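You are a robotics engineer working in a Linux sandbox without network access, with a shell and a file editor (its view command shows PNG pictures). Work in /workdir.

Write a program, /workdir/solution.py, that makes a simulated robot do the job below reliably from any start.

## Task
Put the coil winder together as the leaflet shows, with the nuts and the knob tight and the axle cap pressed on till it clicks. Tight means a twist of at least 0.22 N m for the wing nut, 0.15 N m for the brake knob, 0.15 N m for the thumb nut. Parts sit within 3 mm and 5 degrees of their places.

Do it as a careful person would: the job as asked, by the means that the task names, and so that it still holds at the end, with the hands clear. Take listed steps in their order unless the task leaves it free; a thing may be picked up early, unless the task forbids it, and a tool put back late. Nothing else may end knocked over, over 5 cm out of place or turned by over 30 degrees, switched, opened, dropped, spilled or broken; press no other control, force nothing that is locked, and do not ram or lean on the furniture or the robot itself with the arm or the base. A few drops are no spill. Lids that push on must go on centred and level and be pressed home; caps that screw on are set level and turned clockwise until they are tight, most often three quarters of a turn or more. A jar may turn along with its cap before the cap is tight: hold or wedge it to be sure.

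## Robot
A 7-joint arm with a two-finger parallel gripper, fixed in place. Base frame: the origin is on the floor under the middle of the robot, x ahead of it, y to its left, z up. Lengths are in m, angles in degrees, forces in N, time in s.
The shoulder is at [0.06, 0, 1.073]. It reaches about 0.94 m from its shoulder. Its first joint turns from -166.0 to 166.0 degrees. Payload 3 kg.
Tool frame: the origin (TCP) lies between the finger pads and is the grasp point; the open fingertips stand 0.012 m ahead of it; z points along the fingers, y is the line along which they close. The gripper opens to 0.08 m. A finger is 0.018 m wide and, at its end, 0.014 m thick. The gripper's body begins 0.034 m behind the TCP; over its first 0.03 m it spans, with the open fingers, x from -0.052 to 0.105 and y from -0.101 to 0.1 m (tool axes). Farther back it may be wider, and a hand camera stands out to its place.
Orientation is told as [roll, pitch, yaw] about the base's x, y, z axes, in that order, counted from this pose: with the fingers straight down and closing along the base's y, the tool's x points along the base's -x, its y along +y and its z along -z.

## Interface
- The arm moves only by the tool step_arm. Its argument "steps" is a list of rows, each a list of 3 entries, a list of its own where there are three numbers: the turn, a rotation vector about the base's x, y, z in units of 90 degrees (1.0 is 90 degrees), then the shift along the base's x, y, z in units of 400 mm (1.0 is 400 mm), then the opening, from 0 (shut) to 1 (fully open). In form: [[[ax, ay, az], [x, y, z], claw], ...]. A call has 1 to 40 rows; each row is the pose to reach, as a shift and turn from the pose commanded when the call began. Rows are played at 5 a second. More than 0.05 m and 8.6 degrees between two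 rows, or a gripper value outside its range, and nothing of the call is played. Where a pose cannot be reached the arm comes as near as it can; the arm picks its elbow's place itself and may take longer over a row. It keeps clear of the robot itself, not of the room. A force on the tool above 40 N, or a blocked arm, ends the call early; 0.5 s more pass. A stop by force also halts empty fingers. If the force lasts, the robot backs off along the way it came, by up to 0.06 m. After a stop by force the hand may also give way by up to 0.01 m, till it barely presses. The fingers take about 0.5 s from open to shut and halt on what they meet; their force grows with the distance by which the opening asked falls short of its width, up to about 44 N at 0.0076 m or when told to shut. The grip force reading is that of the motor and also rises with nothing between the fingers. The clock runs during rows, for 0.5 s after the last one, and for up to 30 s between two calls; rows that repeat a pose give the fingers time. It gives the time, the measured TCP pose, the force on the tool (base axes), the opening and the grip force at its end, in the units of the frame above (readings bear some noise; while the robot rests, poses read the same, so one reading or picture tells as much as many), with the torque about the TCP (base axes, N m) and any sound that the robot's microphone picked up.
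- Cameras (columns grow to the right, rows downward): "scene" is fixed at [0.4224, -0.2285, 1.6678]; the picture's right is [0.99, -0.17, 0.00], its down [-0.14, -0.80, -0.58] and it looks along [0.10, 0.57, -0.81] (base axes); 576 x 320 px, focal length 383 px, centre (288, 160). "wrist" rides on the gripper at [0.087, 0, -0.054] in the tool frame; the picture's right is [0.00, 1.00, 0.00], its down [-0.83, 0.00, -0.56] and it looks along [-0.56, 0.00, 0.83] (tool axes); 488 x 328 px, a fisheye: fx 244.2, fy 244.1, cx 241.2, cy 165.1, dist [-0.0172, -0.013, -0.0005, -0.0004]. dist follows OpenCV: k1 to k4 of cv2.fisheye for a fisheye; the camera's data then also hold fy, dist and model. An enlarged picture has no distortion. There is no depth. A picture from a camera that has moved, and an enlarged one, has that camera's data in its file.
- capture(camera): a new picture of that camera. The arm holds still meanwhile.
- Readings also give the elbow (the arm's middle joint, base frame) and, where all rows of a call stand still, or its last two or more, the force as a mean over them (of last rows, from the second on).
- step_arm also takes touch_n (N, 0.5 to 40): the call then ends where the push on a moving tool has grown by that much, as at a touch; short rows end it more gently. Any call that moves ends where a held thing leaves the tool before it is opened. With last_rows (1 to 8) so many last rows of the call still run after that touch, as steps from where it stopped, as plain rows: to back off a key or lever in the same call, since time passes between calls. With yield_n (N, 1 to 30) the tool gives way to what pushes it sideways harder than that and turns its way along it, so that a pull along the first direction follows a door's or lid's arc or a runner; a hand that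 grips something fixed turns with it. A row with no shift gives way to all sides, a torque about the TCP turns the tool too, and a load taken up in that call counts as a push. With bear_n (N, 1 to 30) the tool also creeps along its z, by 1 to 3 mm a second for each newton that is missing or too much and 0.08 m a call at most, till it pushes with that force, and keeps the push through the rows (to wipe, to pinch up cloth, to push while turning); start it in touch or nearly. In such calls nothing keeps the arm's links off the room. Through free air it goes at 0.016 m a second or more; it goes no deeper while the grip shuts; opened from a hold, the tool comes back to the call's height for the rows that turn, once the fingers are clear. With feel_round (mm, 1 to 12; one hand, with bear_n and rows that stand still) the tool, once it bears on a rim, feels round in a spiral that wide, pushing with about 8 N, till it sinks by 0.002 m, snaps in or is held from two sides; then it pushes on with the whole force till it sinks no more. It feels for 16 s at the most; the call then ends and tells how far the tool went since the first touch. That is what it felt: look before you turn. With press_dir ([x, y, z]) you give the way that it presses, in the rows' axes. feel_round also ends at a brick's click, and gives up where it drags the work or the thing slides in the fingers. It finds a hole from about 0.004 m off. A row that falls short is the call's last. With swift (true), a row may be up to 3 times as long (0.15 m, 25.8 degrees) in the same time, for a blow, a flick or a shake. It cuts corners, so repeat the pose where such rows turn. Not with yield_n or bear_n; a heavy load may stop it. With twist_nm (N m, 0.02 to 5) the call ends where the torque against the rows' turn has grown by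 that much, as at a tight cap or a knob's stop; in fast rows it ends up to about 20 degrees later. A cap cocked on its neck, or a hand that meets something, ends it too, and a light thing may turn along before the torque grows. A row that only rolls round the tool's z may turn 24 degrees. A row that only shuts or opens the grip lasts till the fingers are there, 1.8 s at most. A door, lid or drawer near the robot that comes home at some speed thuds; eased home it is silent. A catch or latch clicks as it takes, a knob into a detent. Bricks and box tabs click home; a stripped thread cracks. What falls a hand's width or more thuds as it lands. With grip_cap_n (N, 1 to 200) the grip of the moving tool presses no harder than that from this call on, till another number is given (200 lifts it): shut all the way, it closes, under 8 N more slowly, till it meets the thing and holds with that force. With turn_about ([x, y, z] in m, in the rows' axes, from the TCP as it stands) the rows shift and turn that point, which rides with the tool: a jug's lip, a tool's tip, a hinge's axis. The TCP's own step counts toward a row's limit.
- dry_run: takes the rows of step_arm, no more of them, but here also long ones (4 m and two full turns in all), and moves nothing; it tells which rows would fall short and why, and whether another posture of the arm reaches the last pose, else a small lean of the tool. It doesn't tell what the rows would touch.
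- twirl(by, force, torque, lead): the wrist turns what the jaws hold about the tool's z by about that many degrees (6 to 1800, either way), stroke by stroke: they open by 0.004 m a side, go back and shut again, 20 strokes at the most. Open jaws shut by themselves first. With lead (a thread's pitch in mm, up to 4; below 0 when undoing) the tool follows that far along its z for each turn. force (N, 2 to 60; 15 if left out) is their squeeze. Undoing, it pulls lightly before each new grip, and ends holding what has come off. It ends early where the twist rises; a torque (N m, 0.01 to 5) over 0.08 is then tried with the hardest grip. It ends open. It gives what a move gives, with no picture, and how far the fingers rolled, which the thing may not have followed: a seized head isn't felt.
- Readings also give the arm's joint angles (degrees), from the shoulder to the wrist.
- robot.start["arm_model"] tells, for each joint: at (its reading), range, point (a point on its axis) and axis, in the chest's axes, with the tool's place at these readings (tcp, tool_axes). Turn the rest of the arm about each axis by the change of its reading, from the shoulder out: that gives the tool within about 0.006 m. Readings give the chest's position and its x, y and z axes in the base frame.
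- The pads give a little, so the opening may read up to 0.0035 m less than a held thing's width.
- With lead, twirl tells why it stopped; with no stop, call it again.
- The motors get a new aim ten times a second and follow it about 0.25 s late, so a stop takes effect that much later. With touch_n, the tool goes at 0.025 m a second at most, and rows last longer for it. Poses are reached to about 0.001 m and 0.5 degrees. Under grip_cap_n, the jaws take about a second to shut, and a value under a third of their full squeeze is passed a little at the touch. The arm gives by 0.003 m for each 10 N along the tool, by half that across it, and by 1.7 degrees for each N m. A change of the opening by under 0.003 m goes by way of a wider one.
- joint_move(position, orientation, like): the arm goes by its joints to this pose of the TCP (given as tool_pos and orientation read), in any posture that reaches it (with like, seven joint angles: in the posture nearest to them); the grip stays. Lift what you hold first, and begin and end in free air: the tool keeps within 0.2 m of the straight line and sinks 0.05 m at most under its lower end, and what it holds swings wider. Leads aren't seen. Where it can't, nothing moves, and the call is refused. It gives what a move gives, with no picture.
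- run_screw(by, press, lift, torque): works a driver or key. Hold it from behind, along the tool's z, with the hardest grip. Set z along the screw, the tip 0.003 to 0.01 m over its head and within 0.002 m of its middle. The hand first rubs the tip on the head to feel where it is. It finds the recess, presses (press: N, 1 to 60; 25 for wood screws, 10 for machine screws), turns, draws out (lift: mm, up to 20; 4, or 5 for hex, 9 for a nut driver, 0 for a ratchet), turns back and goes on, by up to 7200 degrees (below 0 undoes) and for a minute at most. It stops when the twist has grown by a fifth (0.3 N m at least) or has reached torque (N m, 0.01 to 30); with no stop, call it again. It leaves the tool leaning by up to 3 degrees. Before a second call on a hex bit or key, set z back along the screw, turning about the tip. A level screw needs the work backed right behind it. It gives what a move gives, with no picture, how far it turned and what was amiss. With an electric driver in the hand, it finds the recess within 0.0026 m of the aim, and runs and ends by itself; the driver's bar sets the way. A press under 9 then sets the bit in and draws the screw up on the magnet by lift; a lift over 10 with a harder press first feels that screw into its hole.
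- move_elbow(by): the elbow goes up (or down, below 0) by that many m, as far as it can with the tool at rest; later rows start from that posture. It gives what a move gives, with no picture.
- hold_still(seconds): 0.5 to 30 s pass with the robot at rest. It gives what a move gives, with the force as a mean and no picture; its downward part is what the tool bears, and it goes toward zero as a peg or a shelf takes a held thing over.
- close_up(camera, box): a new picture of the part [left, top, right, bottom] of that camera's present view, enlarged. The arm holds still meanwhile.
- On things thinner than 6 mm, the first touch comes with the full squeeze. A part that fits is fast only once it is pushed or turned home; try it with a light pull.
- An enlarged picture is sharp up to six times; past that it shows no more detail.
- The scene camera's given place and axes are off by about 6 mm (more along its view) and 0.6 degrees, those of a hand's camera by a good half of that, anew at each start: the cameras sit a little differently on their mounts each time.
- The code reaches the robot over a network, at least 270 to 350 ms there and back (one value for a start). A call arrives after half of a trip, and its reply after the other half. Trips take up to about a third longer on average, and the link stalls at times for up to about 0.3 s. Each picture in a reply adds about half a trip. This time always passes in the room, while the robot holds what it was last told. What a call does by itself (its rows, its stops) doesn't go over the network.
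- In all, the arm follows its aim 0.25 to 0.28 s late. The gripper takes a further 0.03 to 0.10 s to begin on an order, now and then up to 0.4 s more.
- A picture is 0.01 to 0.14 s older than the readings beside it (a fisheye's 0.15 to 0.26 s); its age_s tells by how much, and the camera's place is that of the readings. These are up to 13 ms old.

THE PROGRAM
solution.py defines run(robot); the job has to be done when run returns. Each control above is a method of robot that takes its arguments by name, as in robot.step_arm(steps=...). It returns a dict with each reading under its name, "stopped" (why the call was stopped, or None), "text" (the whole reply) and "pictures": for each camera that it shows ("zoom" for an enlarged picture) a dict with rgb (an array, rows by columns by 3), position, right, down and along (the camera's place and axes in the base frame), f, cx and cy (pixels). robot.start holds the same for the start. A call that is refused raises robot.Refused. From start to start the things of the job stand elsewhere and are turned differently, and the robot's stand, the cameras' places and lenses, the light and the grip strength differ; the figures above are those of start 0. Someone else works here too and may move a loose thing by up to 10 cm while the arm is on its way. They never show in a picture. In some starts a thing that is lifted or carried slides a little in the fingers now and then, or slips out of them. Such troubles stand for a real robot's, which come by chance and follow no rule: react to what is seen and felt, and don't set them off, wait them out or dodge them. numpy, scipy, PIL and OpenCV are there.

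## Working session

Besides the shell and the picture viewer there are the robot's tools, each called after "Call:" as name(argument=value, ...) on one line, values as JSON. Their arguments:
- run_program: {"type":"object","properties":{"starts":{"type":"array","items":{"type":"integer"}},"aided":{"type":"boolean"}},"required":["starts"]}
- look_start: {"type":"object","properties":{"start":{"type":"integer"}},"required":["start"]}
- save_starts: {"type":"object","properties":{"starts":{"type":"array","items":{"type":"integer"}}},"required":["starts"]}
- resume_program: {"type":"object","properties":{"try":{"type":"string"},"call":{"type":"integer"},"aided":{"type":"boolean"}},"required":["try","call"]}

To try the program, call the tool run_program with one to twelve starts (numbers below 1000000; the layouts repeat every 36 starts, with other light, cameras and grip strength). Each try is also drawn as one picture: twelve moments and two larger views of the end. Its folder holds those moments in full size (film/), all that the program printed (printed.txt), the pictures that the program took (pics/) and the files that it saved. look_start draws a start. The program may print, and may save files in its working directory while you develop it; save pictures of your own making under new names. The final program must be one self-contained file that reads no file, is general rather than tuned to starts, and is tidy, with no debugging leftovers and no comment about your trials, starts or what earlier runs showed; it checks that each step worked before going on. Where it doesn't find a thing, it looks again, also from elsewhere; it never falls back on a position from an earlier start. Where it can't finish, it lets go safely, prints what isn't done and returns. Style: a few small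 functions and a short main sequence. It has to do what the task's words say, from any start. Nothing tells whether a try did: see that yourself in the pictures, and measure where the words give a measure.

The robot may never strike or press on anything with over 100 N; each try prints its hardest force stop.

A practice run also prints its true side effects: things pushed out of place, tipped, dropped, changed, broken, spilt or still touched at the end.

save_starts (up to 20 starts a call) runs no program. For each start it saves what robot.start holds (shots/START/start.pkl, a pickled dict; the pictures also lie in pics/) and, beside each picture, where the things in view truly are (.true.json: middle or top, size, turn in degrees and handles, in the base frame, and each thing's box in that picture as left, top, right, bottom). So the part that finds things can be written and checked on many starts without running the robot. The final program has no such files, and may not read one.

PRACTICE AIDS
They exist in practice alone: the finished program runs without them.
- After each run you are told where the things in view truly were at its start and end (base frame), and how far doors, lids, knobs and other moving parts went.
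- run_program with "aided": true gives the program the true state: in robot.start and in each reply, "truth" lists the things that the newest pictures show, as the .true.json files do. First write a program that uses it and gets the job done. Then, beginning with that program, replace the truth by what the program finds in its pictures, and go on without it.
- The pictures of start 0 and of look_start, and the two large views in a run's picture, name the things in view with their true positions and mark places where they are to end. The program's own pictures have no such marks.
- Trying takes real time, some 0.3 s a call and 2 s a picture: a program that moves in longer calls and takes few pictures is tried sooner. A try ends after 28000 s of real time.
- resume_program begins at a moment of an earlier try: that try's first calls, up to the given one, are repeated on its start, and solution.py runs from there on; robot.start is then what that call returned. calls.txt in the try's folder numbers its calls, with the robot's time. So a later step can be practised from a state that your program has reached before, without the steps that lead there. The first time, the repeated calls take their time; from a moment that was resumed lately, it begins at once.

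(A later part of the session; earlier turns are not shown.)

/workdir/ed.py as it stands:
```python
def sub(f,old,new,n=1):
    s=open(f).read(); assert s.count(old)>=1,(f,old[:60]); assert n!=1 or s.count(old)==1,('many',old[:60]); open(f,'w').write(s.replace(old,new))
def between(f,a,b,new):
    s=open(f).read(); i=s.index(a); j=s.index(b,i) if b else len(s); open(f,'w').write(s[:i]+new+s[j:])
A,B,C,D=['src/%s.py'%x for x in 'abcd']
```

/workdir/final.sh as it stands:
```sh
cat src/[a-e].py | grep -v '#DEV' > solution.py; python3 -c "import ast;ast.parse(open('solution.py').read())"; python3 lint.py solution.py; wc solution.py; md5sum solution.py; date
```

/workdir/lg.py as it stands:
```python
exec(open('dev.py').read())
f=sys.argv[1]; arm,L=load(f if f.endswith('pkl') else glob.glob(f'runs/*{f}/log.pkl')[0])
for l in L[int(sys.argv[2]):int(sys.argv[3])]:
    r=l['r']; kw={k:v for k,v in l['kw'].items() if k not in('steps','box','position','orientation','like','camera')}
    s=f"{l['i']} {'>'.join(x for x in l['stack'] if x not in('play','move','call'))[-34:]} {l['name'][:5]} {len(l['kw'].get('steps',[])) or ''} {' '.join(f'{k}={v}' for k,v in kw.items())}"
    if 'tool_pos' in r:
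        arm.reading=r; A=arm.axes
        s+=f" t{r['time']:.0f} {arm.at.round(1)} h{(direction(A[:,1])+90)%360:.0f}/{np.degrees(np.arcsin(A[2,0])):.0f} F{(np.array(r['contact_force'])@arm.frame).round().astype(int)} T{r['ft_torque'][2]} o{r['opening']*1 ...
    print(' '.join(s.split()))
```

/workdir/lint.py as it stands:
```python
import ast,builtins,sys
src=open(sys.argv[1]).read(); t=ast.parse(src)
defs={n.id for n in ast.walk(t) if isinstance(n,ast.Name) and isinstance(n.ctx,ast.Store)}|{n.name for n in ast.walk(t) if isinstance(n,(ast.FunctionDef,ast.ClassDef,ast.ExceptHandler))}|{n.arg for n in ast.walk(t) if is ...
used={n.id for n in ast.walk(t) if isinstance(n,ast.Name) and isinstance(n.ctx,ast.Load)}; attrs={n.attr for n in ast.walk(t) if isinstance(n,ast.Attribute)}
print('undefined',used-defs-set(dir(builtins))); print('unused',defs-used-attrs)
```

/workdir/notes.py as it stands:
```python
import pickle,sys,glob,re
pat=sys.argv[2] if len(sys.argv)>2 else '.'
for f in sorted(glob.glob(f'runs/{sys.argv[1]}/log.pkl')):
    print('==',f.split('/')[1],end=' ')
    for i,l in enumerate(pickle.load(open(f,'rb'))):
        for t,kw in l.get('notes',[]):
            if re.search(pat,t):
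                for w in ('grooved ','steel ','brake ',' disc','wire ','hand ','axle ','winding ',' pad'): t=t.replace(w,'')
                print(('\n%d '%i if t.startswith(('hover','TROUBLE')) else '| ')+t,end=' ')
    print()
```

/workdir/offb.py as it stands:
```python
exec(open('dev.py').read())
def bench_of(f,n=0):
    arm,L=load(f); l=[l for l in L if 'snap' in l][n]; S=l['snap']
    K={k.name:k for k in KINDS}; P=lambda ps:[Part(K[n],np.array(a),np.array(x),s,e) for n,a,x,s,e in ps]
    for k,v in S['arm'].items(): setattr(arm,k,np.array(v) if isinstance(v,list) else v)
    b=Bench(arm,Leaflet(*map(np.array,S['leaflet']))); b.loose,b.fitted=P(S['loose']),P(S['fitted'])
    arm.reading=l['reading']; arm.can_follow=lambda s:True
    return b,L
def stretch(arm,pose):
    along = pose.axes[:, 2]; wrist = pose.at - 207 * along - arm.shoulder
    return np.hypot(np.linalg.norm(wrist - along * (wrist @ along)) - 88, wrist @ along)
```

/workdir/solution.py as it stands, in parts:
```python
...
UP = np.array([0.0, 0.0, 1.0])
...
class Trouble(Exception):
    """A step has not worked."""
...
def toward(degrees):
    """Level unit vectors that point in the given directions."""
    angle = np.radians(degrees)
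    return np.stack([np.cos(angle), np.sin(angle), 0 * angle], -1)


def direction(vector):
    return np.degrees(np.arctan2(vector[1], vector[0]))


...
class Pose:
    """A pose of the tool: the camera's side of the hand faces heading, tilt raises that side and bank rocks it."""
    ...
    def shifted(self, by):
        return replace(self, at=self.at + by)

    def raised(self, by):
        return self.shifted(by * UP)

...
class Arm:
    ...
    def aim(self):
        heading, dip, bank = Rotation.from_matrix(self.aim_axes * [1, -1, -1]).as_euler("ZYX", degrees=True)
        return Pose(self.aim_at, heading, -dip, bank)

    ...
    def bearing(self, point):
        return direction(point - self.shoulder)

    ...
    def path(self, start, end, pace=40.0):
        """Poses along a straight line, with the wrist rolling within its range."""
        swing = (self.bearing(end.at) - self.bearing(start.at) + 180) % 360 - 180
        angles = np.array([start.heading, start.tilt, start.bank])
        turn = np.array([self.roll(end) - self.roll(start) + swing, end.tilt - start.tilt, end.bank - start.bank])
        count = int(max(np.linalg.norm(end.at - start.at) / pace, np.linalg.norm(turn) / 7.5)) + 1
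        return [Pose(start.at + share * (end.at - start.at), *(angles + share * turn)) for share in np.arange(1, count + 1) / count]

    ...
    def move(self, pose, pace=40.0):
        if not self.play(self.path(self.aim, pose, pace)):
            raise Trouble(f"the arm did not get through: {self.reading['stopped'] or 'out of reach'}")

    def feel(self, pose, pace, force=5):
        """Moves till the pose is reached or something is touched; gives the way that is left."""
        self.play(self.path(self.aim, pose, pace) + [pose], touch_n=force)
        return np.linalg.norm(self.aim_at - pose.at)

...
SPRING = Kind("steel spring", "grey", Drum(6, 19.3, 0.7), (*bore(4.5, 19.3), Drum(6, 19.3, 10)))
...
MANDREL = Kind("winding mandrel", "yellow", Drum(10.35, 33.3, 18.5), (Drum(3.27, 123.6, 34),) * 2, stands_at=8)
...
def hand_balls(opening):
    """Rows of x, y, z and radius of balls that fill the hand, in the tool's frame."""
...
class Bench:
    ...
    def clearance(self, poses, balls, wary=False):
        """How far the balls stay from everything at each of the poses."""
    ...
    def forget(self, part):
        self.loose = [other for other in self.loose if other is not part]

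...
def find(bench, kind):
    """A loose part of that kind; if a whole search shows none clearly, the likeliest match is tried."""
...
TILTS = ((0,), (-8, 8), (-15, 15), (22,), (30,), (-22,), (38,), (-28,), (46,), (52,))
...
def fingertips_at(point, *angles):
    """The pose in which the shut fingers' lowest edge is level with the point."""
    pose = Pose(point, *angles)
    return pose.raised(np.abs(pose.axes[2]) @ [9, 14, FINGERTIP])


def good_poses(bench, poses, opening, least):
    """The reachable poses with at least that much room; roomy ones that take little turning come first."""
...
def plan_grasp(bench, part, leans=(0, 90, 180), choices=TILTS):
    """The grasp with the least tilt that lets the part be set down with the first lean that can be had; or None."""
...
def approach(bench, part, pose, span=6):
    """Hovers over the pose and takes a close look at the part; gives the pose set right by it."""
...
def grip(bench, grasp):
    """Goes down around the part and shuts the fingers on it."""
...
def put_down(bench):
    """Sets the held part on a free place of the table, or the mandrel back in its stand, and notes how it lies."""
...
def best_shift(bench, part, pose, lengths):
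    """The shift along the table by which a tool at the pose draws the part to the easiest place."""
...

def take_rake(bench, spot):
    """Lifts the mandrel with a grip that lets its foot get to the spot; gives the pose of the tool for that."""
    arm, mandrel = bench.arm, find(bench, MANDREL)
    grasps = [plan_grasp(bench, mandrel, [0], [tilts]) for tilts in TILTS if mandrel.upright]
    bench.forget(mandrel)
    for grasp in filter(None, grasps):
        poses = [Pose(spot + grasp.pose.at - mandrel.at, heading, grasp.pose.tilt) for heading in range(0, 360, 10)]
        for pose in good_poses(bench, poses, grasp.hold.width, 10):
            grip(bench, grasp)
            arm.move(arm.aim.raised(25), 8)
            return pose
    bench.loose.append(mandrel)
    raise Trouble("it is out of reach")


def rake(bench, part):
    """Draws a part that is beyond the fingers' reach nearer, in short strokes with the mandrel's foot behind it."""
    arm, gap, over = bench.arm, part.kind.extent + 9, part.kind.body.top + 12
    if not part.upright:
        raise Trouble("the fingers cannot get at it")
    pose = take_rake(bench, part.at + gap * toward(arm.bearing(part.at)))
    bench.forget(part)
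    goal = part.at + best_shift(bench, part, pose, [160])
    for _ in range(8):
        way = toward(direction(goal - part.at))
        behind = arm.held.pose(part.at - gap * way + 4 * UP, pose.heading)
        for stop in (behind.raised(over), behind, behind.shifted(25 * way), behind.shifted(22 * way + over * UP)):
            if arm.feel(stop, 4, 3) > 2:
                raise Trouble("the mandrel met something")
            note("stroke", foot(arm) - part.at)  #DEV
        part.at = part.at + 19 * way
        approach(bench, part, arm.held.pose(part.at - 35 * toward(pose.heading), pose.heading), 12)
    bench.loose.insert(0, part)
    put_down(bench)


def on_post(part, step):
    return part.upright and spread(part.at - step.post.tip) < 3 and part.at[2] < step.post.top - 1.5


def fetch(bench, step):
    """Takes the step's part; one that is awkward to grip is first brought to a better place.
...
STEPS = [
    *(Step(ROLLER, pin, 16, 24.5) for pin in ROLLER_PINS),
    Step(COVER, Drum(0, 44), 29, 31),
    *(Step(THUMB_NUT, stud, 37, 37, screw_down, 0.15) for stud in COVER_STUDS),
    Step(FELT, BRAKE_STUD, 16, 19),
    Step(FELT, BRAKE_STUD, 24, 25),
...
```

```bash
cd /workdir && python3 notes.py 044_start34 | cut -c1-900; python3 lg.py 044_start34 22 45 | cut -c1-240
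```

```text
== 044_start34 
20 hover mandrel 0.57 [-0.1 0. 0. ] 0.0 52 | stroke [ 7.2 12.5 34.7] | stroke [ 7.7 12.8 4.2] | stroke [-4. -9. 4.2] | stroke [-2.7 -5.5 35.6] 
34 hover spring 0.63 [ 1.9 -1.3 0. ] 70 51.9 | stroke [ 8.2 12.4 34.5] | stroke [ 7.2 13.1 4. ] | stroke [-4.6 -8.6 4.2] | stroke [-4. -5.6 35.4] 
44 hover spring 0.58 [ 1.5 -1. 0. ] 70 51.9 | stroke [ 7.6 13.6 35.9] | stroke [ 7.6 13.2 4.2] | stroke [-5. -8.1 4.1] | stroke [-2.7 -7. 36. ] 
54 hover spring 0.59 [ 2. -0.7 0. ] 70 51.9 | stroke [ 8.4 12.7 34.5] | stroke [ 8.1 13.9 3.3] | stroke [-5.6 -7.9 4.3] | stroke [-4.1 -6.3 36.4] 
64 hover spring 0.62 [ 2. -1.6 0. ] 70 51.9 | stroke [ 9.1 12.5 35.8] | stroke [ 9.2 12.1 4.1] | stroke [-4.7 -8.7 3.7] | stroke [-3. -5.7 35.3] 
74 hover spring 0.63 [ 2.6 -1.8 0. ] 70 51.9 | stroke [ 8.1 11.6 35. ] | stroke [ 9.8 11.9 3.7] | stroke [-6.7 -7.7 4.1] | stroke [-3.6 -6. 36.1] 
84 hover spring 0.64 [ 2.8 -1.8 0. ] 70 51.9 | stroke [ 9.6 11.1 35. ] | stroke [ 9.7 10.7 4.1] | stroke [-6.2 -7.5 4.3] | stroke [-4.3 -5.7 35.5] 
94 hover spring 0.6 [-0.8 0.4 0. ] 70 51.9 | stroke [10.3 11.7 34.7] | stroke [10.7 11.9 3.6] | stroke [-5.3 -8.6 3.8] | stroke [-4.2 -4.6 35.1] 
104 hover spring 0.61 [-0.6 0.5 0. ] 70 51.9 | down mandrel [-244.4 34.3 0. ] 51.9 0 [-0.4 -0.5 -0. ] | stray spring 0.23 [-248.1 0. 47. ] 90.0 [-253.9 23.3 0. ] 74:0.19 38:0.18 | stray spring 0.8 [-321.2 77.2 0. ] 0.0 [-326.1 83.2 0. ] 
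154 hover spring 0.45 [ 0.2 -0.5 0. ] 300.0 0 | held spring 0.37 [-0.7 0.1 0. ] 12.0 
22 fetch>rake>take_rake>grip>feel step_ 16 touch_n=5 t153 [-244.5 34.5 123. ] h360/52 F[0 0 0] T0.0 o20.6 q15,43,-50
23 fetch>rake>take_rake>grip>fingers step_ 2 grip_cap_n=30 t154 [-244.4 34.5 123.2] h360/52 F[-1 0 0] T0.0 o6.1 q15,43,-50
24 fetch>rake>take_rake step_ 4 t156 [-244.2 34.5 147.6] h360/52 F[ 0 0 -1] T0.0 o6.1 q15,44,-50
25 fetch>rake>feel step_ 40 touch_n=3 t165 [-239.2 193.4 150. ] h60/52 F[0 0 0] T0.0 o6.1 q14,56,-84
26 fetch>rake>feel step_ 8 touch_n=3 t167 [-238.8 221.1 149.9] h70/52 F[0 0 0] T0.01 o6.1 q16,48,-94
27 fetch>rake>feel step_ 9 touch_n=3 t170 [-238.3 221.5 119.4] h70/52 F[-1 -1 -1] T0.0 o6.1 q15,45,-94
28 fetch>rake>feel step_ 8 touch_n=3 t172 [-250. 199.6 119.4] h70/52 F[0 0 0] T0.04 o6.1 q13,55,-87
29 fetch>rake>feel step_ 9 touch_n=3 t175 [-248.6 203.1 150.8] h70/52 F[ 1 0 -1] T0.0 o6.1 q16,56,-89
30 proach>travel><genexpr>>can_follow dry_r 3
31 fetch>rake>approach>travel step_ 2 t177 [-248.2 201.4 185.1] h70/52 F[0 0 0] T-0.02 o6.1 q17,59,-91
32 fetch>rake>approach>travel step_ 2 t178 [-266.4 157.4 184.7] h70/52 F[ 0 0 -1] T-0.01 o6.1 q15,73,-82
33 fetch>rake>approach>look>settle hold_ seconds=0.5 t179 [-266.5 157.4 184.5] h70/52 F[ 0 0 -1] T0.01 o6.1 q15,72,-82
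34 fetch>rake>approach>look close
35 fetch>rake>approach step_ 1 t181 [-265.2 157.2 184.1] h70/52 F[-2 0 -1] T-0.01 o6.1 q15,73,-82
36 fetch>rake>feel step_ 17 touch_n=3 t185 [-245.4 203.2 149.7] h70/52 F[ 0 0 -1] T0.01 o6.1 q15,56,-89
37 fetch>rake>feel step_ 9 touch_n=3 t188 [-246.4 203.9 119.2] h70/52 F[1 1 0] T-0.04 o6.1 q13,53,-88
38 fetch>rake>feel step_ 8 touch_n=3 t190 [-258.2 182.3 119.4] h70/52 F[1 0 0] T-0.04 o6.1 q15,61,-82
39 fetch>rake>feel step_ 9 touch_n=3 t193 [-257.6 185.2 150.6] h70/52 F[ 0 0 -1] T-0.04 o6.1 q15,62,-85
40 proach>travel><genexpr>>can_follow dry_r 3
41 fetch>rake>approach>travel step_ 2 t195 [-257. 184.3 183.1] h70/52 F[ 1 0 -2] T0.0 o6.1 q16,64,-87
42 fetch>rake>approach>travel step_ 2 t196 [-274.9 141.1 184.6] h70/52 F[ 1 0 -1] T0.02 o6.1 q15,76,-79
43 fetch>rake>approach>look>settle hold_ seconds=0.5 t197 [-275.4 141.1 184.5] h70/52 F[ 0 1 -1] T0.0 o6.1 q15,76,-79
44 fetch>rake>approach>look close
```

```bash
cd /workdir && cat > /tmp/e.py <<'E'
from ed import *
between(D,'def take_rake(bench, spot):','def on_post(','''def take_rake(bench, spot):
    """Lifts the mandrel with a grip that lets its foot get to the spot; gives the pose of the tool for that."""
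    if not find(bench, MANDREL).upright:
        fetch(bench, STEPS[-1])
        put_down(bench)
    arm, mandrel = bench.arm, find(bench, MANDREL)
    grasps = [plan_grasp(bench, mandrel, [0], [tilts]) for tilts in TILTS if mandrel.upright]
    bench.forget(mandrel)
    for grasp in filter(None, grasps):
        poses = [Pose(spot + grasp.pose.at - mandrel.at, heading, grasp.pose.tilt) for heading in range(0, 360, 5)]
        for pose in good_poses(bench, poses, grasp.hold.width, 10):
            grip(bench, grasp)
            arm.move(arm.aim.raised(25), 8)
            return pose
    bench.loose.append(mandrel)
    raise Trouble("it is out of reach")


def rake(bench, part):
    """Draws a part that is beyond the fingers' reach nearer, in short strokes with the mandrel's foot behind it."""
    arm, gap, over = bench.arm, part.kind.extent + 9, part.kind.body.top + 12
    if not part.upright:
        raise Trouble("the fingers cannot get at it")
    pose = take_rake(bench, part.at + gap * toward(arm.bearing(part.at)))
    bench.forget(part)
    goal = part.at + best_shift(bench, part, pose, [160])
    for _ in range(8):
        approach(bench, part, arm.held.pose(part.at - 35 * toward(pose.heading), pose.heading), 12)
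        way = toward(direction(goal - part.at))
        behind = arm.held.pose(part.at - gap * way + 4 * UP, pose.heading)
        for stop in (behind.raised(over), behind, behind.shifted(25 * way), behind.shifted(22 * way + over * UP)):
            if arm.feel(stop, 4, 3) > 2:
                raise Trouble("the mandrel met something")
        part.at = part.at + 19 * way
    bench.loose.insert(0, replace(part))
    put_down(bench)


''')
E
python3 -c "import sys;sys.path.insert(0,'.');exec(open('/tmp/e.py').read())"
cat > t26.py <<'E'
exec(open('offb.py').read())
b,L=bench_of('runs/040_start34/log.pkl'); arm=b.arm
part=[p for p in b.loose if p.kind is SPRING][0]
b.loose=[p for p in b.loose if p.kind is not MANDREL]
hs=range(60,111,5); print('  ',*[f'{h:7d}' for h in hs])
for tilt in (30,38,46,52):
    row=[]
    for h in hs:
        pose=fingertips_at(part.at+100*UP+15*toward(106),h,tilt)
        row.append(f"{stretch(arm,pose):.0f}/{b.clearance([pose],hand_balls(7))[0]:3.0f}")
    print(tilt,*row)
E
python3 t26.py; sh final.sh; awk 'length>135' solution.py | wc -l
```

```text
        60      65      70      75      80      85      90      95     100     105     110
30 747/  2 742/  5 737/  9 733/  7 729/  4 726/  0 724/ -3 722/-10 721/-17 721/-25 721/-32
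38 736/  9 730/ 12 725/ 13 720/ 11 716/  8 713/  5 711/  1 709/ -5 708/-13 708/-20 708/-28
46 728/ 17 721/ 18 716/ 15 711/ 12 707/ 10 704/  7 702/  5 701/ -2 700/ -9 699/-17 700/-24
52 724/ 23 717/ 20 711/ 17 706/ 14 702/ 12 700/ 10 698/  7 698/  1 697/ -7 697/-14 697/-22
undefined set()
unused {None, '_', '__init__'}
 1598  9373 73451 solution.py
f5eb040d937a1b23098513a8f24428e1  solution.py
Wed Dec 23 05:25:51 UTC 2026
3
```

```bash
cd /workdir && cp solution.py old/solution045.py; rm -rf old/src045; cp -r src old/src045
```

```text
(no output)
```

Call:
run_program(starts=[70,106,424,426,427,432,433,434,435,437,438,440], aided=false)

```text
start 70: the program ran to its end; ended at 8580 s after 4061 calls; force stops 0; side effects: none; picture: runs/045_start70/film.png
truly, at the start (base frame, m): cork disc middle [0.397, -0.799, 0.744], turned -124.0 degrees; wire spool middle [0.624, -0.209, 0.765], turned 31.0 degrees; felt pad middle [0.425, -0.261, 0.744], turned -167.0 degrees; felt pad middle [0.264, -0.737, 0.744], turned -84.0 degrees; grooved roller middle [0.419, -0.339, 0.746], turned -151.0 degrees; grooved roller middle [0.348, -0.627, 0.746], turned -37.0 degrees; grooved roller middle [0.175, -0.482, 0.746], turned -130.0 degrees; grooved roller middle [0.282, -0.414, 0.746], turned -98.0 degrees; grooved roller middle [0.34, -0.389, 0.746], turned 177.0 degrees; roller cover middle [0.282, -0.525, 0.744], turned 140.0 degrees; hand wheel middle [0.17, -0.668, 0.762], turned -110.0 degrees; winding mandrel middle [0.71, -0.297, 0.81], turned -126.0 degrees; wing nut middle [0.704, -0.138, 0.75], turned 149.0 degrees; brake knob middle [0.807, -0.101, 0.746], turned 166.0 degrees; thumb nut middle [0.636, -0.121, 0.744], turned -41.0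 degrees; thumb nut middle [0.344, -0.451, 0.744], turned 164.0 degrees
truly, at the end (base frame, m): cork disc middle [0.618, -0.358, 0.76], turned -150.0 degrees; wire spool middle [0.619, -0.357, 0.789], turned 11.0 degrees; felt pad middle [0.565, -0.393, 0.768], turned -168.0 degrees; felt pad middle [0.565, -0.393, 0.76], turned -4.0 degrees; steel spring middle [0.566, -0.394, 0.782], turned -108.0 degrees; grooved roller middle [0.527, -0.417, 0.762], turned 10.0 degrees; grooved roller middle [0.485, -0.459, 0.762], turned -88.0 degrees; grooved roller middle [0.531, -0.442, 0.762], turned 144.0 degrees; roller cover middle [0.513, -0.445, 0.773], turned -135.0 degrees; hand wheel middle [0.17, -0.668, 0.762], turned -110.0 degrees; winding mandrel middle [0.711, -0.297, 0.81], turned -51.0 degrees; wing nut middle [0.619, -0.357, 0.828], turned 125.0 degrees; brake knob middle [0.566, -0.393, 0.798], turned 111.0 degrees; thumb nut middle [0.537, -0.47, 0.782], turned 151.0 degrees; thumb nut middle [0.489, -0.422, 0.782], turned 92.0 degrees; axle cap middle [0.52, -0.296, 0.747], turned -106.0 degrees
The grooved roller: the fingers did not get hold of it.
The thumb nut is tight at 0.23 N m.
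The thumb nut is tight at 0.24 N m.
The brake knob is tight at 0.28 N m.
The wing nut: it slipped out of the fingers.
The wing nut: the fingers cannot get at it.
The wing nut: the fingers cannot get at it.
The wing nut: the fingers cannot get at it.
The wing nut: the fingers cannot get at it.
The wing nut: the fingers cannot get at it.
The wing nut: the fingers cannot get at it.
The wing nut: the fingers cannot get at it.
The wing nut: the fingers cannot get at it.
Stopped: the wing nut could not be fitted. Not done: wing nut, hand wheel, axle cap, winding mandrel.

start 106: the program ran to its end; ended at 1445 s after 871 calls; force stops 0; side effects: none; picture: runs/045_start106/film.png
truly, at the start (base frame, m): cork disc middle [0.397, -0.799, 0.744], turned -124.0 degrees; wire spool middle [0.624, -0.209, 0.765], turned 31.0 degrees; felt pad middle [0.425, -0.26, 0.744], turned -167.0 degrees; felt pad middle [0.264, -0.737, 0.744], turned -84.0 degrees; grooved roller middle [0.419, -0.339, 0.746], turned -151.0 degrees; grooved roller middle [0.348, -0.627, 0.746], turned -37.0 degrees; grooved roller middle [0.175, -0.482, 0.746], turned -130.0 degrees; grooved roller middle [0.282, -0.414, 0.746], turned -98.0 degrees; grooved roller middle [0.34, -0.388, 0.746], turned 177.0 degrees; roller cover middle [0.282, -0.525, 0.744], turned 140.0 degrees; hand wheel middle [0.17, -0.668, 0.762], turned -110.0 degrees; winding mandrel middle [0.71, -0.297, 0.81], turned -126.0 degrees; wing nut middle [0.704, -0.138, 0.75], turned 149.0 degrees; brake knob middle [0.807, -0.1, 0.746], turned 166.0 degrees; thumb nut middle [0.636, -0.12, 0.744], turned -41.0 degrees; thumb nut middle [0.344, -0.451, 0.744], turned 164.0 degrees
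truly, at the end (base frame, m): cork disc middle [0.397, -0.799, 0.744], turned -124.0 degrees; wire spool middle [0.624, -0.209, 0.765], turned 31.0 degrees; felt pad middle [0.565, -0.393, 0.768], turned -155.0 degrees; felt pad middle [0.565, -0.393, 0.76], turned -1.0 degrees; steel spring middle [0.565, -0.393, 0.782], turned -95.0 degrees; grooved roller middle [0.527, -0.417, 0.762], turned -148.0 degrees; roller cover middle [0.513, -0.446, 0.773], turned -135.0 degrees; hand wheel middle [0.17, -0.668, 0.762], turned -110.0 degrees; winding mandrel middle [0.71, -0.296, 0.81], turned -91.0 degrees; wing nut middle [0.704, -0.138, 0.75], turned 149.0 degrees; brake knob middle [0.605, -0.252, 0.746], turned -31.0 degrees; thumb nut middle [0.537, -0.47, 0.782], turned 157.0 degrees; thumb nut middle [0.489, -0.421, 0.782], turned 9.0 degrees; axle cap middle [0.52, -0.296, 0.747], turned -106.0 degrees; wooden block middle [0.71, -0.297, 0.753], turned -126.0 degrees; coil winder leaflet middle [0.683, -0.632, 0.873], turned -134.0 degrees
The grooved roller: it slipped out of the fingers.
The thumb nut is tight at 0.25 N m.
The thumb nut is tight at 0.27 N m.
The brake knob: it slipped out of the fingers.
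The brake knob: it is not where it was seen.
The brake knob: it is not where it was seen.
The brake knob: it is not where it was seen.
The brake knob: it is not where it was seen.
The brake knob: it is not where it was seen.
The brake knob: it is not where it was seen.
The brake knob: it is not where it was seen.
The brake knob: it is not where it was seen.
Stopped: the brake knob could not be fitted. Not done: brake knob, cork disc, wire spool, wing nut, hand wheel, axle cap, winding mandrel.

start 424: the program ran to its end; ended at 1403 s after 843 calls; force stops 0; side effects: none; picture: runs/045_start424/film.png
truly, at the start (base frame, m): cork disc middle [0.762, 0.326, 0.744], turned 116.0 degrees; wire spool middle [0.316, 0.795, 0.765], turned -114.0 degrees; felt pad middle [0.465, 0.653, 0.744], turned 179.0 degrees; felt pad middle [0.765, 0.053, 0.744], turned 101.0 degrees; steel spring middle [0.387, 0.673, 0.75], turned 121.0 degrees; grooved roller middle [0.207, 0.584, 0.746], turned 176.0 degrees; grooved roller middle [0.314, 0.436, 0.746], turned -161.0 degrees; grooved roller middle [0.78, 0.4, 0.746], turned -139.0 degrees; grooved roller middle [0.693, 0.412, 0.746], turned 167.0 degrees; grooved roller middle [0.438, 0.25, 0.746], turned 67.0 degrees; roller cover middle [0.696, 0.203, 0.744], turned -70.0 degrees; hand wheel middle [0.632, 0.1, 0.762], turned -83.0 degrees; winding mandrel middle [0.305, 0.676, 0.81], turned -76.0 degrees; wing nut middle [0.319, 0.36, 0.75], turned -108.0 degrees; brake knob middle [0.511, 0.619, 0.746], turned 88.0 degrees; thumb nut middle [0.242, 0.646, 0.744], turned 17.0 degrees
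truly, at the end (base frame, m): wire spool middle [0.428, 0.548, 0.789], turned -158.0 degrees; felt pad middle [0.464, 0.495, 0.76], turned 140.0 degrees; felt pad middle [0.464, 0.495, 0.768], turned 150.0 degrees; grooved roller middle [0.53, 0.414, 0.762], turned -153.0 degrees; grooved roller middle [0.534, 0.44, 0.762], turned 126.0 degrees; roller cover middle [0.517, 0.443, 0.773], turned -45.0 degrees; hand wheel middle [0.627, 0.366, 0.798], turned -45.0 degrees; winding mandrel middle [0.588, 0.376, 0.82], turned -106.0 degrees; wing nut middle [0.428, 0.548, 0.824], turned -91.0 degrees; brake knob middle [0.464, 0.495, 0.798], turned -34.0 degrees; thumb nut middle [0.492, 0.419, 0.782], turned -87.0 degrees; thumb nut middle [0.54, 0.467, 0.782], turned -96.0 degrees; axle cap middle [0.627, 0.366, 0.8], turned -145.0 degrees; coil winder leaflet middle [0.677, 0.659, 0.873], turned -41.0 degrees
The thumb nut: it slipped out of the fingers.
The thumb nut is tight at 0.30 N m.
The thumb nut is tight at 0.25 N m.
The brake knob is tight at 0.31 N m.
The wing nut is tight at 0.34 N m.
The coil winder is put together.

start 426: the program ran to its end; ended at 1578 s after 939 calls; force stops 0; side effects: none; picture: runs/045_start426/film.png
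truly, at the start (base frame, m): cork disc middle [0.669, 0.159, 0.744], turned -76.0 degrees; wire spool middle [0.188, 0.43, 0.765], turned -19.0 degrees; felt pad middle [0.09, 0.486, 0.744], turned 112.0 degrees; felt pad middle [0.328, 0.295, 0.744], turned -171.0 degrees; steel spring middle [0.299, 0.37, 0.75], turned 76.0 degrees; grooved roller middle [0.224, 0.296, 0.746], turned -162.0 degrees; grooved roller middle [0.314, 0.223, 0.746], turned 23.0 degrees; grooved roller middle [0.585, 0.327, 0.746], turned 65.0 degrees; grooved roller middle [0.624, 0.2, 0.746], turned -37.0 degrees; grooved roller middle [0.166, 0.536, 0.746], turned -134.0 degrees; roller cover middle [0.439, 0.257, 0.744], turned -129.0 degrees; hand wheel middle [0.42, 0.15, 0.762], turned 19.0 degrees; winding mandrel middle [0.24, 0.774, 0.81], turned -68.0 degrees; wing nut middle [0.132, 0.585, 0.75], turned -85.0 degrees; brake knob middle [0.482, 0.461, 0.746], turned 153.0 degrees; thumb nut middle [0.137, 0.682, 0.744], turned -18.0 degrees
truly, at the end (base frame, m): wire spool middle [0.286, 0.549, 0.789], turned -30.0 degrees; felt pad middle [0.322, 0.495, 0.76], turned 92.0 degrees; felt pad middle [0.322, 0.495, 0.768], turned -131.0 degrees; grooved roller middle [0.389, 0.414, 0.762], turned 158.0 degrees; grooved roller middle [0.347, 0.456, 0.762], turned -135.0 degrees; roller cover middle [0.374, 0.443, 0.773], turned -45.0 degrees; hand wheel middle [0.486, 0.365, 0.798], turned -45.0 degrees; winding mandrel middle [0.447, 0.376, 0.82], turned -97.0 degrees; wing nut middle [0.286, 0.548, 0.824], turned -82.0 degrees; brake knob middle [0.322, 0.495, 0.798], turned 71.0 degrees; thumb nut middle [0.399, 0.467, 0.782], turned -147.0 degrees; thumb nut middle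 [0.351, 0.419, 0.782], turned 16.0 degrees; axle cap middle [0.486, 0.366, 0.8], turned -101.0 degrees; coil winder leaflet middle [0.542, 0.61, 0.873], turned -43.0 degrees
The roller cover: it has slid in the fingers.
The thumb nut is tight at 0.34 N m.
The thumb nut is tight at 0.29 N m.
The steel spring: it has slid in the fingers.
While putting it down: it slipped out of the fingers.
The brake knob is tight at 0.30 N m.
The wing nut is tight at 0.40 N m.
The axle cap: it slipped out of the fingers.
The coil winder is put together.

start 427: the program ran to its end; ended at 1816 s after 1137 calls; force stops 0; side effects: none; picture: runs/045_start427/film.png
truly, at the start (base frame, m): cork disc middle [0.481, 0.157, 0.744], turned 159.0 degrees; wire spool middle [0.009, 0.621, 0.765], turned 167.0 degrees; felt pad middle [0.175, 0.483, 0.744], turned 70.0 degrees; felt pad middle [0.328, 0.412, 0.744], turned 68.0 degrees; steel spring middle [0.061, 0.786, 0.75], turned 3.0 degrees; grooved roller middle [0.264, 0.726, 0.746], turned 159.0 degrees; grooved roller middle [0.404, 0.618, 0.746], turned 123.0 degrees; grooved roller middle [0.467, 0.266, 0.746], turned -178.0 degrees; grooved roller middle [0.602, 0.351, 0.746], turned -132.0 degrees; grooved roller middle [0.236, 0.453, 0.746], turned -166.0 degrees; roller cover middle [0.569, 0.218, 0.744], turned -44.0 degrees; hand wheel middle [0.695, 0.104, 0.762], turned -105.0 degrees; winding mandrel middle [0.168, 0.672, 0.81], turned -64.0 degrees; wing nut middle [0.205, 0.603, 0.75], turned 55.0 degrees; brake knob middle [0.134, 0.452, 0.746], turned -136.0 degrees; thumb nut middle [0.117, 0.784, 0.744], turned 117.0 degrees
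truly, at the end (base frame, m): wire spool middle [0.321, 0.583, 0.789], turned 137.0 degrees; felt pad middle [0.358, 0.53, 0.768], turned 48.0 degrees; grooved roller middle [0.424, 0.449, 0.762], turned -130.0 degrees; grooved roller middle [0.428, 0.475, 0.762], turned -167.0 degrees; grooved roller middle [0.381, 0.492, 0.762], turned -1.0 degrees; roller cover middle [0.41, 0.478, 0.773], turned -45.0 degrees; hand wheel middle [0.521, 0.401, 0.798], turned -45.0 degrees; winding mandrel middle [0.482, 0.411, 0.82], turned -103.0 degrees; wing nut middle [0.322, 0.583, 0.824], turned 95.0 degrees; brake knob middle [0.358, 0.53, 0.798], turned 5.0 degrees; thumb nut middle [0.386, 0.454, 0.782], turned -162.0 degrees; thumb nut middle [0.434, 0.502, 0.782], turned -39.0 degrees; axle cap middle [0.521, 0.401, 0.8], turned -22.0 degrees; coil winder leaflet middle [0.58, 0.689, 0.873], turned -31.0 degrees
The grooved roller: the fingers did not get hold of it.
The roller cover: it has slid in the fingers.
The thumb nut: it has slid in the fingers.
The thumb nut is tight at 0.17 N m.
The thumb nut is tight at 0.18 N m.
The brake knob is tight at 0.27 N m.
The wing nut: it does not lie as it seemed to.
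The wing nut is tight at 0.40 N m.
The coil winder is put together.

start 432: the program ran to its end; ended at 1607 s after 967 calls; force stops 0; side effects: none; picture: runs/045_start432/film.png
truly, at the start (base frame, m): cork disc middle [0.769, 0.192, 0.744], turned -3.0 degrees; wire spool middle [0.2, 0.674, 0.765], turned -158.0 degrees; felt pad middle [0.233, 0.772, 0.744], turned 19.0 degrees; felt pad middle [0.427, 0.325, 0.744], turned -138.0 degrees; steel spring middle [0.492, 0.216, 0.75], turned -8.0 degrees; grooved roller middle [0.31, 0.385, 0.746], turned -55.0 degrees; grooved roller middle [0.467, 0.293, 0.746], turned 13.0 degrees; grooved roller middle [0.233, 0.411, 0.746], turned -159.0 degrees; grooved roller middle [0.661, 0.245, 0.746], turned -80.0 degrees; grooved roller middle [0.546, 0.23, 0.746], turned -166.0 degrees; roller cover middle [0.705, 0.053, 0.744], turned 125.0 degrees; hand wheel middle [0.865, 0.356, 0.762], turned -147.0 degrees; winding mandrel middle [0.306, 0.631, 0.81], turned -11.0 degrees; wing nut middle [0.396, 0.747, 0.75], turned 21.0 degrees; brake knob middle [0.356, 0.426, 0.746], turned -101.0 degrees; thumb nut middle [0.304, 0.521, 0.744], turned -91.0 degrees
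truly, at the end (base frame, m): wire spool middle [0.428, 0.548, 0.789], turned -178.0 degrees; felt pad middle [0.464, 0.495, 0.768], turned 12.0 degrees; felt pad middle [0.464, 0.495, 0.76], turned -138.0 degrees; grooved roller middle [0.488, 0.457, 0.762], turned -100.0 degrees; grooved roller middle [0.53, 0.414, 0.762], turned 70.0 degrees; roller cover middle [0.516, 0.443, 0.773], turned 135.0 degrees; hand wheel middle [0.627, 0.366, 0.798], turned -45.0 degrees; winding mandrel middle [0.588, 0.376, 0.82], turned -41.0 degrees; wing nut middle [0.428, 0.548, 0.824], turned 89.0 degrees; brake knob middle [0.464, 0.495, 0.798], turned -131.0 degrees; thumb nut middle [0.492, 0.419, 0.782], turned 161.0 degrees; thumb nut middle [0.54, 0.467, 0.782], turned -138.0 degrees; axle cap middle [0.627, 0.366, 0.8], turned 65.0 degrees; coil winder leaflet middle [0.725, 0.624, 0.873], turned -50.0 degrees; wooden block middle [0.306, 0.631, 0.753], turned -11.0 degrees
The grooved roller: the fingers did not get hold of it.
The roller cover: it has slid in the fingers.
The thumb nut is tight at 0.31 N m.
The thumb nut is tight at 0.25 N m.
The brake knob is tight at 0.25 N m.
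The wing nut is tight at 0.31 N m.
The hand wheel: it does not lie as it seemed to.
The hand wheel: it does not lie as it seemed to.
The axle cap: it slipped out of the fingers.
The coil winder is put together.

start 433: the program ran to its end; ended at 1675 s after 992 calls; force stops 0; side effects: none; picture: runs/045_start433/film.png
truly, at the start (base frame, m): cork disc middle [0.718, 0.002, 0.744], turned 173.0 degrees; wire spool middle [0.326, 0.693, 0.765], turned 109.0 degrees; felt pad middle [0.063, 0.446, 0.744], turned 89.0 degrees; felt pad middle [0.43, 0.141, 0.744], turned 4.0 degrees; steel spring middle [0.065, 0.518, 0.75], turned 54.0 degrees; grooved roller middle [0.514, 0.419, 0.746], turned -145.0 degrees; grooved roller middle [0.528, -0.018, 0.746], turned -168.0 degrees; grooved roller middle [0.805, 0.304, 0.746], turned -159.0 degrees; grooved roller middle [0.304, 0.295, 0.746], turned 100.0 degrees; grooved roller middle [0.243, 0.317, 0.746], turned 49.0 degrees; roller cover middle [0.664, 0.141, 0.744], turned 96.0 degrees; hand wheel middle [0.796, 0.071, 0.762], turned 89.0 degrees; winding mandrel middle [0.146, 0.55, 0.81], turned -34.0 degrees; wing nut middle [0.121, 0.42, 0.75], turned 92.0 degrees; brake knob middle [0.376, 0.632, 0.746], turned -71.0 degrees; thumb nut middle [0.21, 0.382, 0.744], turned -3.0 degrees
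truly, at the end (base frame, m): wire spool middle [0.357, 0.477, 0.789], turned 99.0 degrees; felt pad middle [0.393, 0.424, 0.768], turned 49.0 degrees; felt pad middle [0.394, 0.424, 0.76], turned -6.0 degrees; grooved roller middle [0.417, 0.386, 0.762], turned -46.0 degrees; grooved roller middle [0.46, 0.343, 0.762], turned -95.0 degrees; roller cover middle [0.446, 0.372, 0.773], turned 135.0 degrees; hand wheel middle [0.557, 0.295, 0.798], turned -45.0 degrees; winding mandrel middle [0.518, 0.305, 0.82], turned -83.0 degrees; wing nut middle [0.357, 0.477, 0.824], turned 85.0 degrees; brake knob middle [0.393, 0.424, 0.798], turned -141.0 degrees; thumb nut middle [0.421, 0.348, 0.782], turned -87.0 degrees; thumb nut middle [0.47, 0.396, 0.782], turned 97.0 degrees; axle cap middle [0.556, 0.295, 0.8], turned -38.0 degrees; coil winder leaflet middle [0.623, 0.52, 0.873], turned -39.0 degrees
The grooved roller: it slipped out of the fingers.
The thumb nut: it slipped out of the fingers.
The thumb nut is tight at 0.29 N m.
The thumb nut is tight at 0.26 N m.
The brake knob is tight at 0.28 N m.
The wing nut: it slipped out of the fingers.
The wing nut: it slipped out of the fingers.
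The wing nut is tight at 0.34 N m.
The coil winder is put together.

start 434: the program ran to its end; ended at 1424 s after 821 calls; force stops 0; side effects: none; picture: runs/045_start434/film.png
truly, at the start (base frame, m): cork disc middle [0.507, 0.14, 0.744], turned -23.0 degrees; wire spool middle [0.023, 0.636, 0.765], turned -148.0 degrees; felt pad middle [0.222, 0.392, 0.744], turned -126.0 degrees; felt pad middle [0.357, 0.18, 0.744], turned 77.0 degrees; steel spring middle [0.157, 0.38, 0.75], turned 83.0 degrees; grooved roller middle [0.33, 0.335, 0.746], turned 167.0 degrees; grooved roller middle [0.593, 0.145, 0.746], turned 167.0 degrees; grooved roller middle [0.278, 0.279, 0.746], turned -74.0 degrees; grooved roller middle [0.387, 0.3, 0.746], turned -12.0 degrees; grooved roller middle [0.255, 0.429, 0.746], turned 157.0 degrees; roller cover middle [0.636, 0.329, 0.744], turned -126.0 degrees; hand wheel middle [0.523, 0.276, 0.762], turned 162.0 degrees; winding mandrel middle [0.15, 0.825, 0.81], turned -62.0 degrees; wing nut middle [0.173, 0.508, 0.75], turned 102.0 degrees; brake knob middle [0.123, 0.478, 0.746], turned 98.0 degrees; thumb nut middle [0.2, 0.444, 0.744], turned 20.0 degrees
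truly, at the end (base frame, m): wire spool middle [0.252, 0.584, 0.789], turned -168.0 degrees; felt pad middle [0.287, 0.531, 0.768], turned -36.0 degrees; felt pad middle [0.287, 0.53, 0.76], turned 87.0 degrees; steel spring middle [0.287, 0.531, 0.782], turned -36.0 degrees; grooved roller middle [0.353, 0.45, 0.762], turned 178.0 degrees; grooved roller middle [0.357, 0.475, 0.762], turned -25.0 degrees; roller cover middle [0.339, 0.477, 0.773], turned -45.0 degrees; hand wheel middle [0.45, 0.401, 0.798], turned -45.0 degrees; winding mandrel middle [0.411, 0.411, 0.82], turned -93.0 degrees; wing nut middle [0.251, 0.583, 0.824], turned 104.0 degrees; brake knob middle [0.287, 0.53, 0.798], turned 64.0 degrees; thumb nut middle [0.315, 0.454, 0.782], turned -62.0 degrees; thumb nut middle [0.363, 0.502, 0.782], turned 26.0 degrees; axle cap middle [0.45, 0.401, 0.8], turned -54.0 degrees; coil winder leaflet middle [0.559, 0.63, 0.873], turned -44.0 degrees
The thumb nut is tight at 0.25 N m.
The thumb nut is tight at 0.25 N m.
The brake knob is tight at 0.31 N m.
The wing nut: it does not lie as it seemed to.
The wing nut is tight at 0.39 N m.
The coil winder is put together.

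start 435: the program ran to its end; ended at 1638 s after 1053 calls; force stops 0; side effects: none; picture: runs/045_start435/film.png
truly, at the start (base frame, m): cork disc middle [0.693, 0.148, 0.744], turned -87.0 degrees; wire spool middle [0.247, 0.521, 0.765], turned 8.0 degrees; felt pad middle [0.314, 0.362, 0.744], turned 71.0 degrees; felt pad middle [0.383, 0.236, 0.744], turned -101.0 degrees; steel spring middle [0.052, 0.67, 0.75], turned 179.0 degrees; grooved roller middle [0.376, 0.309, 0.746], turned -82.0 degrees; grooved roller middle [0.486, 0.028, 0.746], turned -22.0 degrees; grooved roller middle [0.47, 0.094, 0.746], turned -22.0 degrees; grooved roller middle [0.44, 0.155, 0.746], turned -41.0 degrees; grooved roller middle [0.247, 0.366, 0.746], turned 133.0 degrees; roller cover middle [0.607, 0.037, 0.744], turned 35.0 degrees; hand wheel middle [0.623, 0.23, 0.762], turned -163.0 degrees; winding mandrel middle [0.395, 0.644, 0.81], turned -12.0 degrees; wing nut middle [0.087, 0.496, 0.75], turned 176.0 degrees; brake knob middle [0.329, 0.696, 0.746], turned -179.0 degrees; thumb nut middle [0.414, 0.279, 0.744], turned 54.0 degrees
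truly, at the end (base frame, m): wire spool middle [0.357, 0.477, 0.789], turned -25.0 degrees; felt pad middle [0.393, 0.424, 0.76], turned 111.0 degrees; felt pad middle [0.393, 0.424, 0.768], turned -81.0 degrees; grooved roller middle [0.463, 0.368, 0.762], turned -22.0 degrees; grooved roller middle [0.459, 0.344, 0.762], turned 78.0 degrees; grooved roller middle [0.417, 0.386, 0.762], turned 55.0 degrees; roller cover middle [0.446, 0.371, 0.773], turned 135.0 degrees; hand wheel middle [0.556, 0.295, 0.798], turned -45.0 degrees; winding mandrel middle [0.517, 0.305, 0.82], turned -41.0 degrees; wing nut middle [0.357, 0.477, 0.824], turned -91.0 degrees; brake knob middle [0.393, 0.424, 0.798], turned 137.0 degrees; thumb nut middle [0.421, 0.348, 0.782], turned 148.0 degrees; thumb nut middle [0.47, 0.396, 0.782], turned 158.0 degrees; axle cap middle [0.556, 0.295, 0.8], turned -126.0 degrees; coil winder leaflet middle [0.713, 0.446, 0.873], turned -54.0 degrees; wooden block middle [0.395, 0.644, 0.753], turned -12.0 degrees
The grooved roller: the fingers did not get hold of it.
The grooved roller: it slipped out of the fingers.
The thumb nut is tight at 0.23 N m.
The thumb nut is tight at 0.21 N m.
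The brake knob is tight at 0.26 N m.
The wire spool: it slipped out of the fingers.
The wing nut is tight at 0.40 N m.
The coil winder is put together.

start 437: the program ran to its end; ended at 1471 s after 857 calls; force stops 0; side effects: none; picture: runs/045_start437/film.png
truly, at the start (base frame, m): cork disc middle [0.817, 0.317, 0.744], turned -174.0 degrees; wire spool middle [0.184, 0.478, 0.765], turned 130.0 degrees; felt pad middle [0.097, 0.588, 0.744], turned -144.0 degrees; felt pad middle [0.676, 0.045, 0.744], turned 99.0 degrees; steel spring middle [0.346, 0.701, 0.75], turned 140.0 degrees; grooved roller middle [0.403, 0.558, 0.746], turned -150.0 degrees; grooved roller middle [0.549, 0.397, 0.746], turned 103.0 degrees; grooved roller middle [0.324, 0.357, 0.746], turned -145.0 degrees; grooved roller middle [0.501, 0.165, 0.746], turned 164.0 degrees; grooved roller middle [0.583, 0.069, 0.746], turned -17.0 degrees; roller cover middle [0.73, -0.039, 0.744], turned -53.0 degrees; hand wheel middle [0.393, 0.239, 0.762], turned -17.0 degrees; winding mandrel middle [0.3, 0.537, 0.81], turned -65.0 degrees; wing nut middle [0.136, 0.536, 0.75], turned 85.0 degrees; brake knob middle [0.281, 0.442, 0.746], turned -150.0 degrees; thumb nut middle [0.201, 0.661, 0.744], turned 116.0 degrees
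truly, at the end (base frame, m): wire spool middle [0.392, 0.442, 0.789], turned 110.0 degrees; felt pad middle [0.429, 0.389, 0.768], turned -154.0 degrees; felt pad middle [0.428, 0.389, 0.76], turned 179.0 degrees; grooved roller middle [0.495, 0.308, 0.762], turned 162.0 degrees; grooved roller middle [0.453, 0.35, 0.762], turned 124.0 degrees; roller cover middle [0.481, 0.337, 0.773], turned -45.0 degrees; hand wheel middle [0.592, 0.259, 0.798], turned -44.0 degrees; winding mandrel middle [0.553, 0.27, 0.82], turned -105.0 degrees; wing nut middle [0.392, 0.442, 0.824], turned 82.0 degrees; brake knob middle [0.429, 0.389, 0.798], turned 26.0 degrees; thumb nut middle [0.457, 0.313, 0.782], turned -17.0 degrees; thumb nut middle [0.505, 0.361, 0.782], turned 88.0 degrees; axle cap middle [0.592, 0.26, 0.8], turned -169.0 degrees; coil winder leaflet middle [0.62, 0.532, 0.873], turned -46.0 degrees; wooden block middle [0.3, 0.537, 0.753], turned -65.0 degrees
The grooved roller: the fingers did not get hold of it.
The thumb nut is tight at 0.25 N m.
The thumb nut is tight at 0.24 N m.
The brake knob is tight at 0.24 N m.
The wing nut is tight at 0.39 N m.
The coil winder is put together.

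start 438: the program ran to its end; ended at 1376 s after 809 calls; force stops 0; side effects: none; picture: runs/045_start438/film.png
truly, at the start (base frame, m): cork disc middle [0.559, 0.13, 0.744], turned -102.0 degrees; wire spool middle [0.378, 0.308, 0.765], turned 141.0 degrees; felt pad middle [0.144, 0.574, 0.744], turned 43.0 degrees; felt pad middle [0.389, 0.171, 0.744], turned -42.0 degrees; steel spring middle [0.576, 0.467, 0.75], turned 138.0 degrees; grooved roller middle [0.267, 0.314, 0.746], turned 112.0 degrees; grooved roller middle [0.65, 0.184, 0.746], turned 42.0 degrees; grooved roller middle [0.425, 0.205, 0.746], turned -162.0 degrees; grooved roller middle [0.595, 0.051, 0.746], turned 164.0 degrees; grooved roller middle [0.503, 0.168, 0.746], turned 147.0 degrees; roller cover middle [0.699, 0.109, 0.744], turned -49.0 degrees; hand wheel middle [0.775, 0.206, 0.762], turned -161.0 degrees; winding mandrel middle [0.378, 0.614, 0.81], turned -64.0 degrees; wing nut middle [0.214, 0.534, 0.75], turned 59.0 degrees; brake knob middle [0.266, 0.494, 0.746], turned 35.0 degrees; thumb nut middle [0.416, 0.566, 0.744], turned -74.0 degrees
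truly, at the end (base frame, m): wire spool middle [0.428, 0.477, 0.789], turned 151.0 degrees; felt pad middle [0.464, 0.424, 0.76], turned 3.0 degrees; felt pad middle [0.464, 0.425, 0.768], turned -32.0 degrees; grooved roller middle [0.53, 0.344, 0.762], turned 13.0 degrees; grooved roller middle [0.534, 0.369, 0.762], turned -121.0 degrees; roller cover middle [0.516, 0.372, 0.773], turned -45.0 degrees; hand wheel middle [0.627, 0.295, 0.798], turned -46.0 degrees; winding mandrel middle [0.588, 0.306, 0.82], turned -94.0 degrees; wing nut middle [0.428, 0.477, 0.824], turned 85.0 degrees; brake knob middle [0.464, 0.424, 0.798], turned -17.0 degrees; thumb nut middle [0.54, 0.396, 0.782], turned 168.0 degrees; thumb nut middle [0.492, 0.348, 0.782], turned -151.0 degrees; axle cap middle [0.627, 0.295, 0.8], turned -171.0 degrees; coil winder leaflet middle [0.691, 0.541, 0.873], turned -43.0 degrees; wooden block middle [0.378, 0.614, 0.753], turned -64.0 degrees
The grooved roller: it has slid in the fingers.
The thumb nut is tight at 0.25 N m.
The thumb nut is tight at 0.30 N m.
The brake knob is tight at 0.26 N m.
The wing nut is tight at 0.34 N m.
The coil winder is put together.

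start 440: the program ran to its end; ended at 1336 s after 788 calls; force stops 0; side effects: none; picture: runs/045_start440/film.png
truly, at the start (base frame, m): cork disc middle [0.677, 0.062, 0.744], turned 97.0 degrees; wire spool middle [0.261, 0.627, 0.765], turned -105.0 degrees; felt pad middle [0.132, 0.527, 0.744], turned -86.0 degrees; felt pad middle [0.666, 0.302, 0.744], turned 34.0 degrees; grooved roller middle [0.178, 0.487, 0.746], turned -155.0 degrees; grooved roller middle [0.193, 0.368, 0.746], turned -95.0 degrees; grooved roller middle [0.63, 0.129, 0.746], turned 157.0 degrees; grooved roller middle [0.432, 0.294, 0.746], turned -74.0 degrees; grooved roller middle [0.379, 0.238, 0.746], turned -22.0 degrees; roller cover middle [0.577, 0.23, 0.744], turned 131.0 degrees; hand wheel middle [0.362, 0.393, 0.762], turned -135.0 degrees; winding mandrel middle [0.184, 0.571, 0.81], turned -51.0 degrees; wing nut middle [0.105, 0.583, 0.75], turned 53.0 degrees; brake knob middle [0.273, 0.404, 0.746], turned -45.0 degrees; thumb nut middle [0.074, 0.741, 0.744], turned 122.0 degrees; thumb nut middle [0.348, 0.316, 0.744], turned 164.0 degrees
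truly, at the end (base frame, m): wire spool middle [0.358, 0.548, 0.789], turned -115.0 degrees; felt pad middle [0.393, 0.494, 0.768], turned -66.0 degrees; felt pad middle [0.393, 0.494, 0.76], turned 94.0 degrees; grooved roller middle [0.417, 0.456, 0.762], turned -76.0 degrees; grooved roller middle [0.464, 0.44, 0.762], turned -23.0 degrees; grooved roller middle [0.459, 0.414, 0.762], turned -33.0 degrees; roller cover middle [0.446, 0.443, 0.773], turned 135.0 degrees; hand wheel middle [0.557, 0.366, 0.798], turned -45.0 degrees; winding mandrel middle [0.517, 0.376, 0.82], turned -91.0 degrees; wing nut middle [0.357, 0.548, 0.824], turned -88.0 degrees; brake knob middle [0.393, 0.495, 0.798], turned -110.0 degrees; thumb nut middle [0.47, 0.467, 0.782], turned 22.0 degrees; thumb nut middle [0.421, 0.419, 0.782], turned 87.0 degrees; axle cap middle [0.556, 0.366, 0.8], turned -29.0 degrees; coil winder leaflet middle [0.682, 0.584, 0.873], turned -59.0 degrees; wooden block middle [0.184, 0.571, 0.753], turned -51.0 degrees
The thumb nut is tight at 0.24 N m.
The thumb nut is tight at 0.27 N m.
The brake knob is tight at 0.28 N m.
The wing nut is tight at 0.39 N m.
The coil winder is put together.
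```

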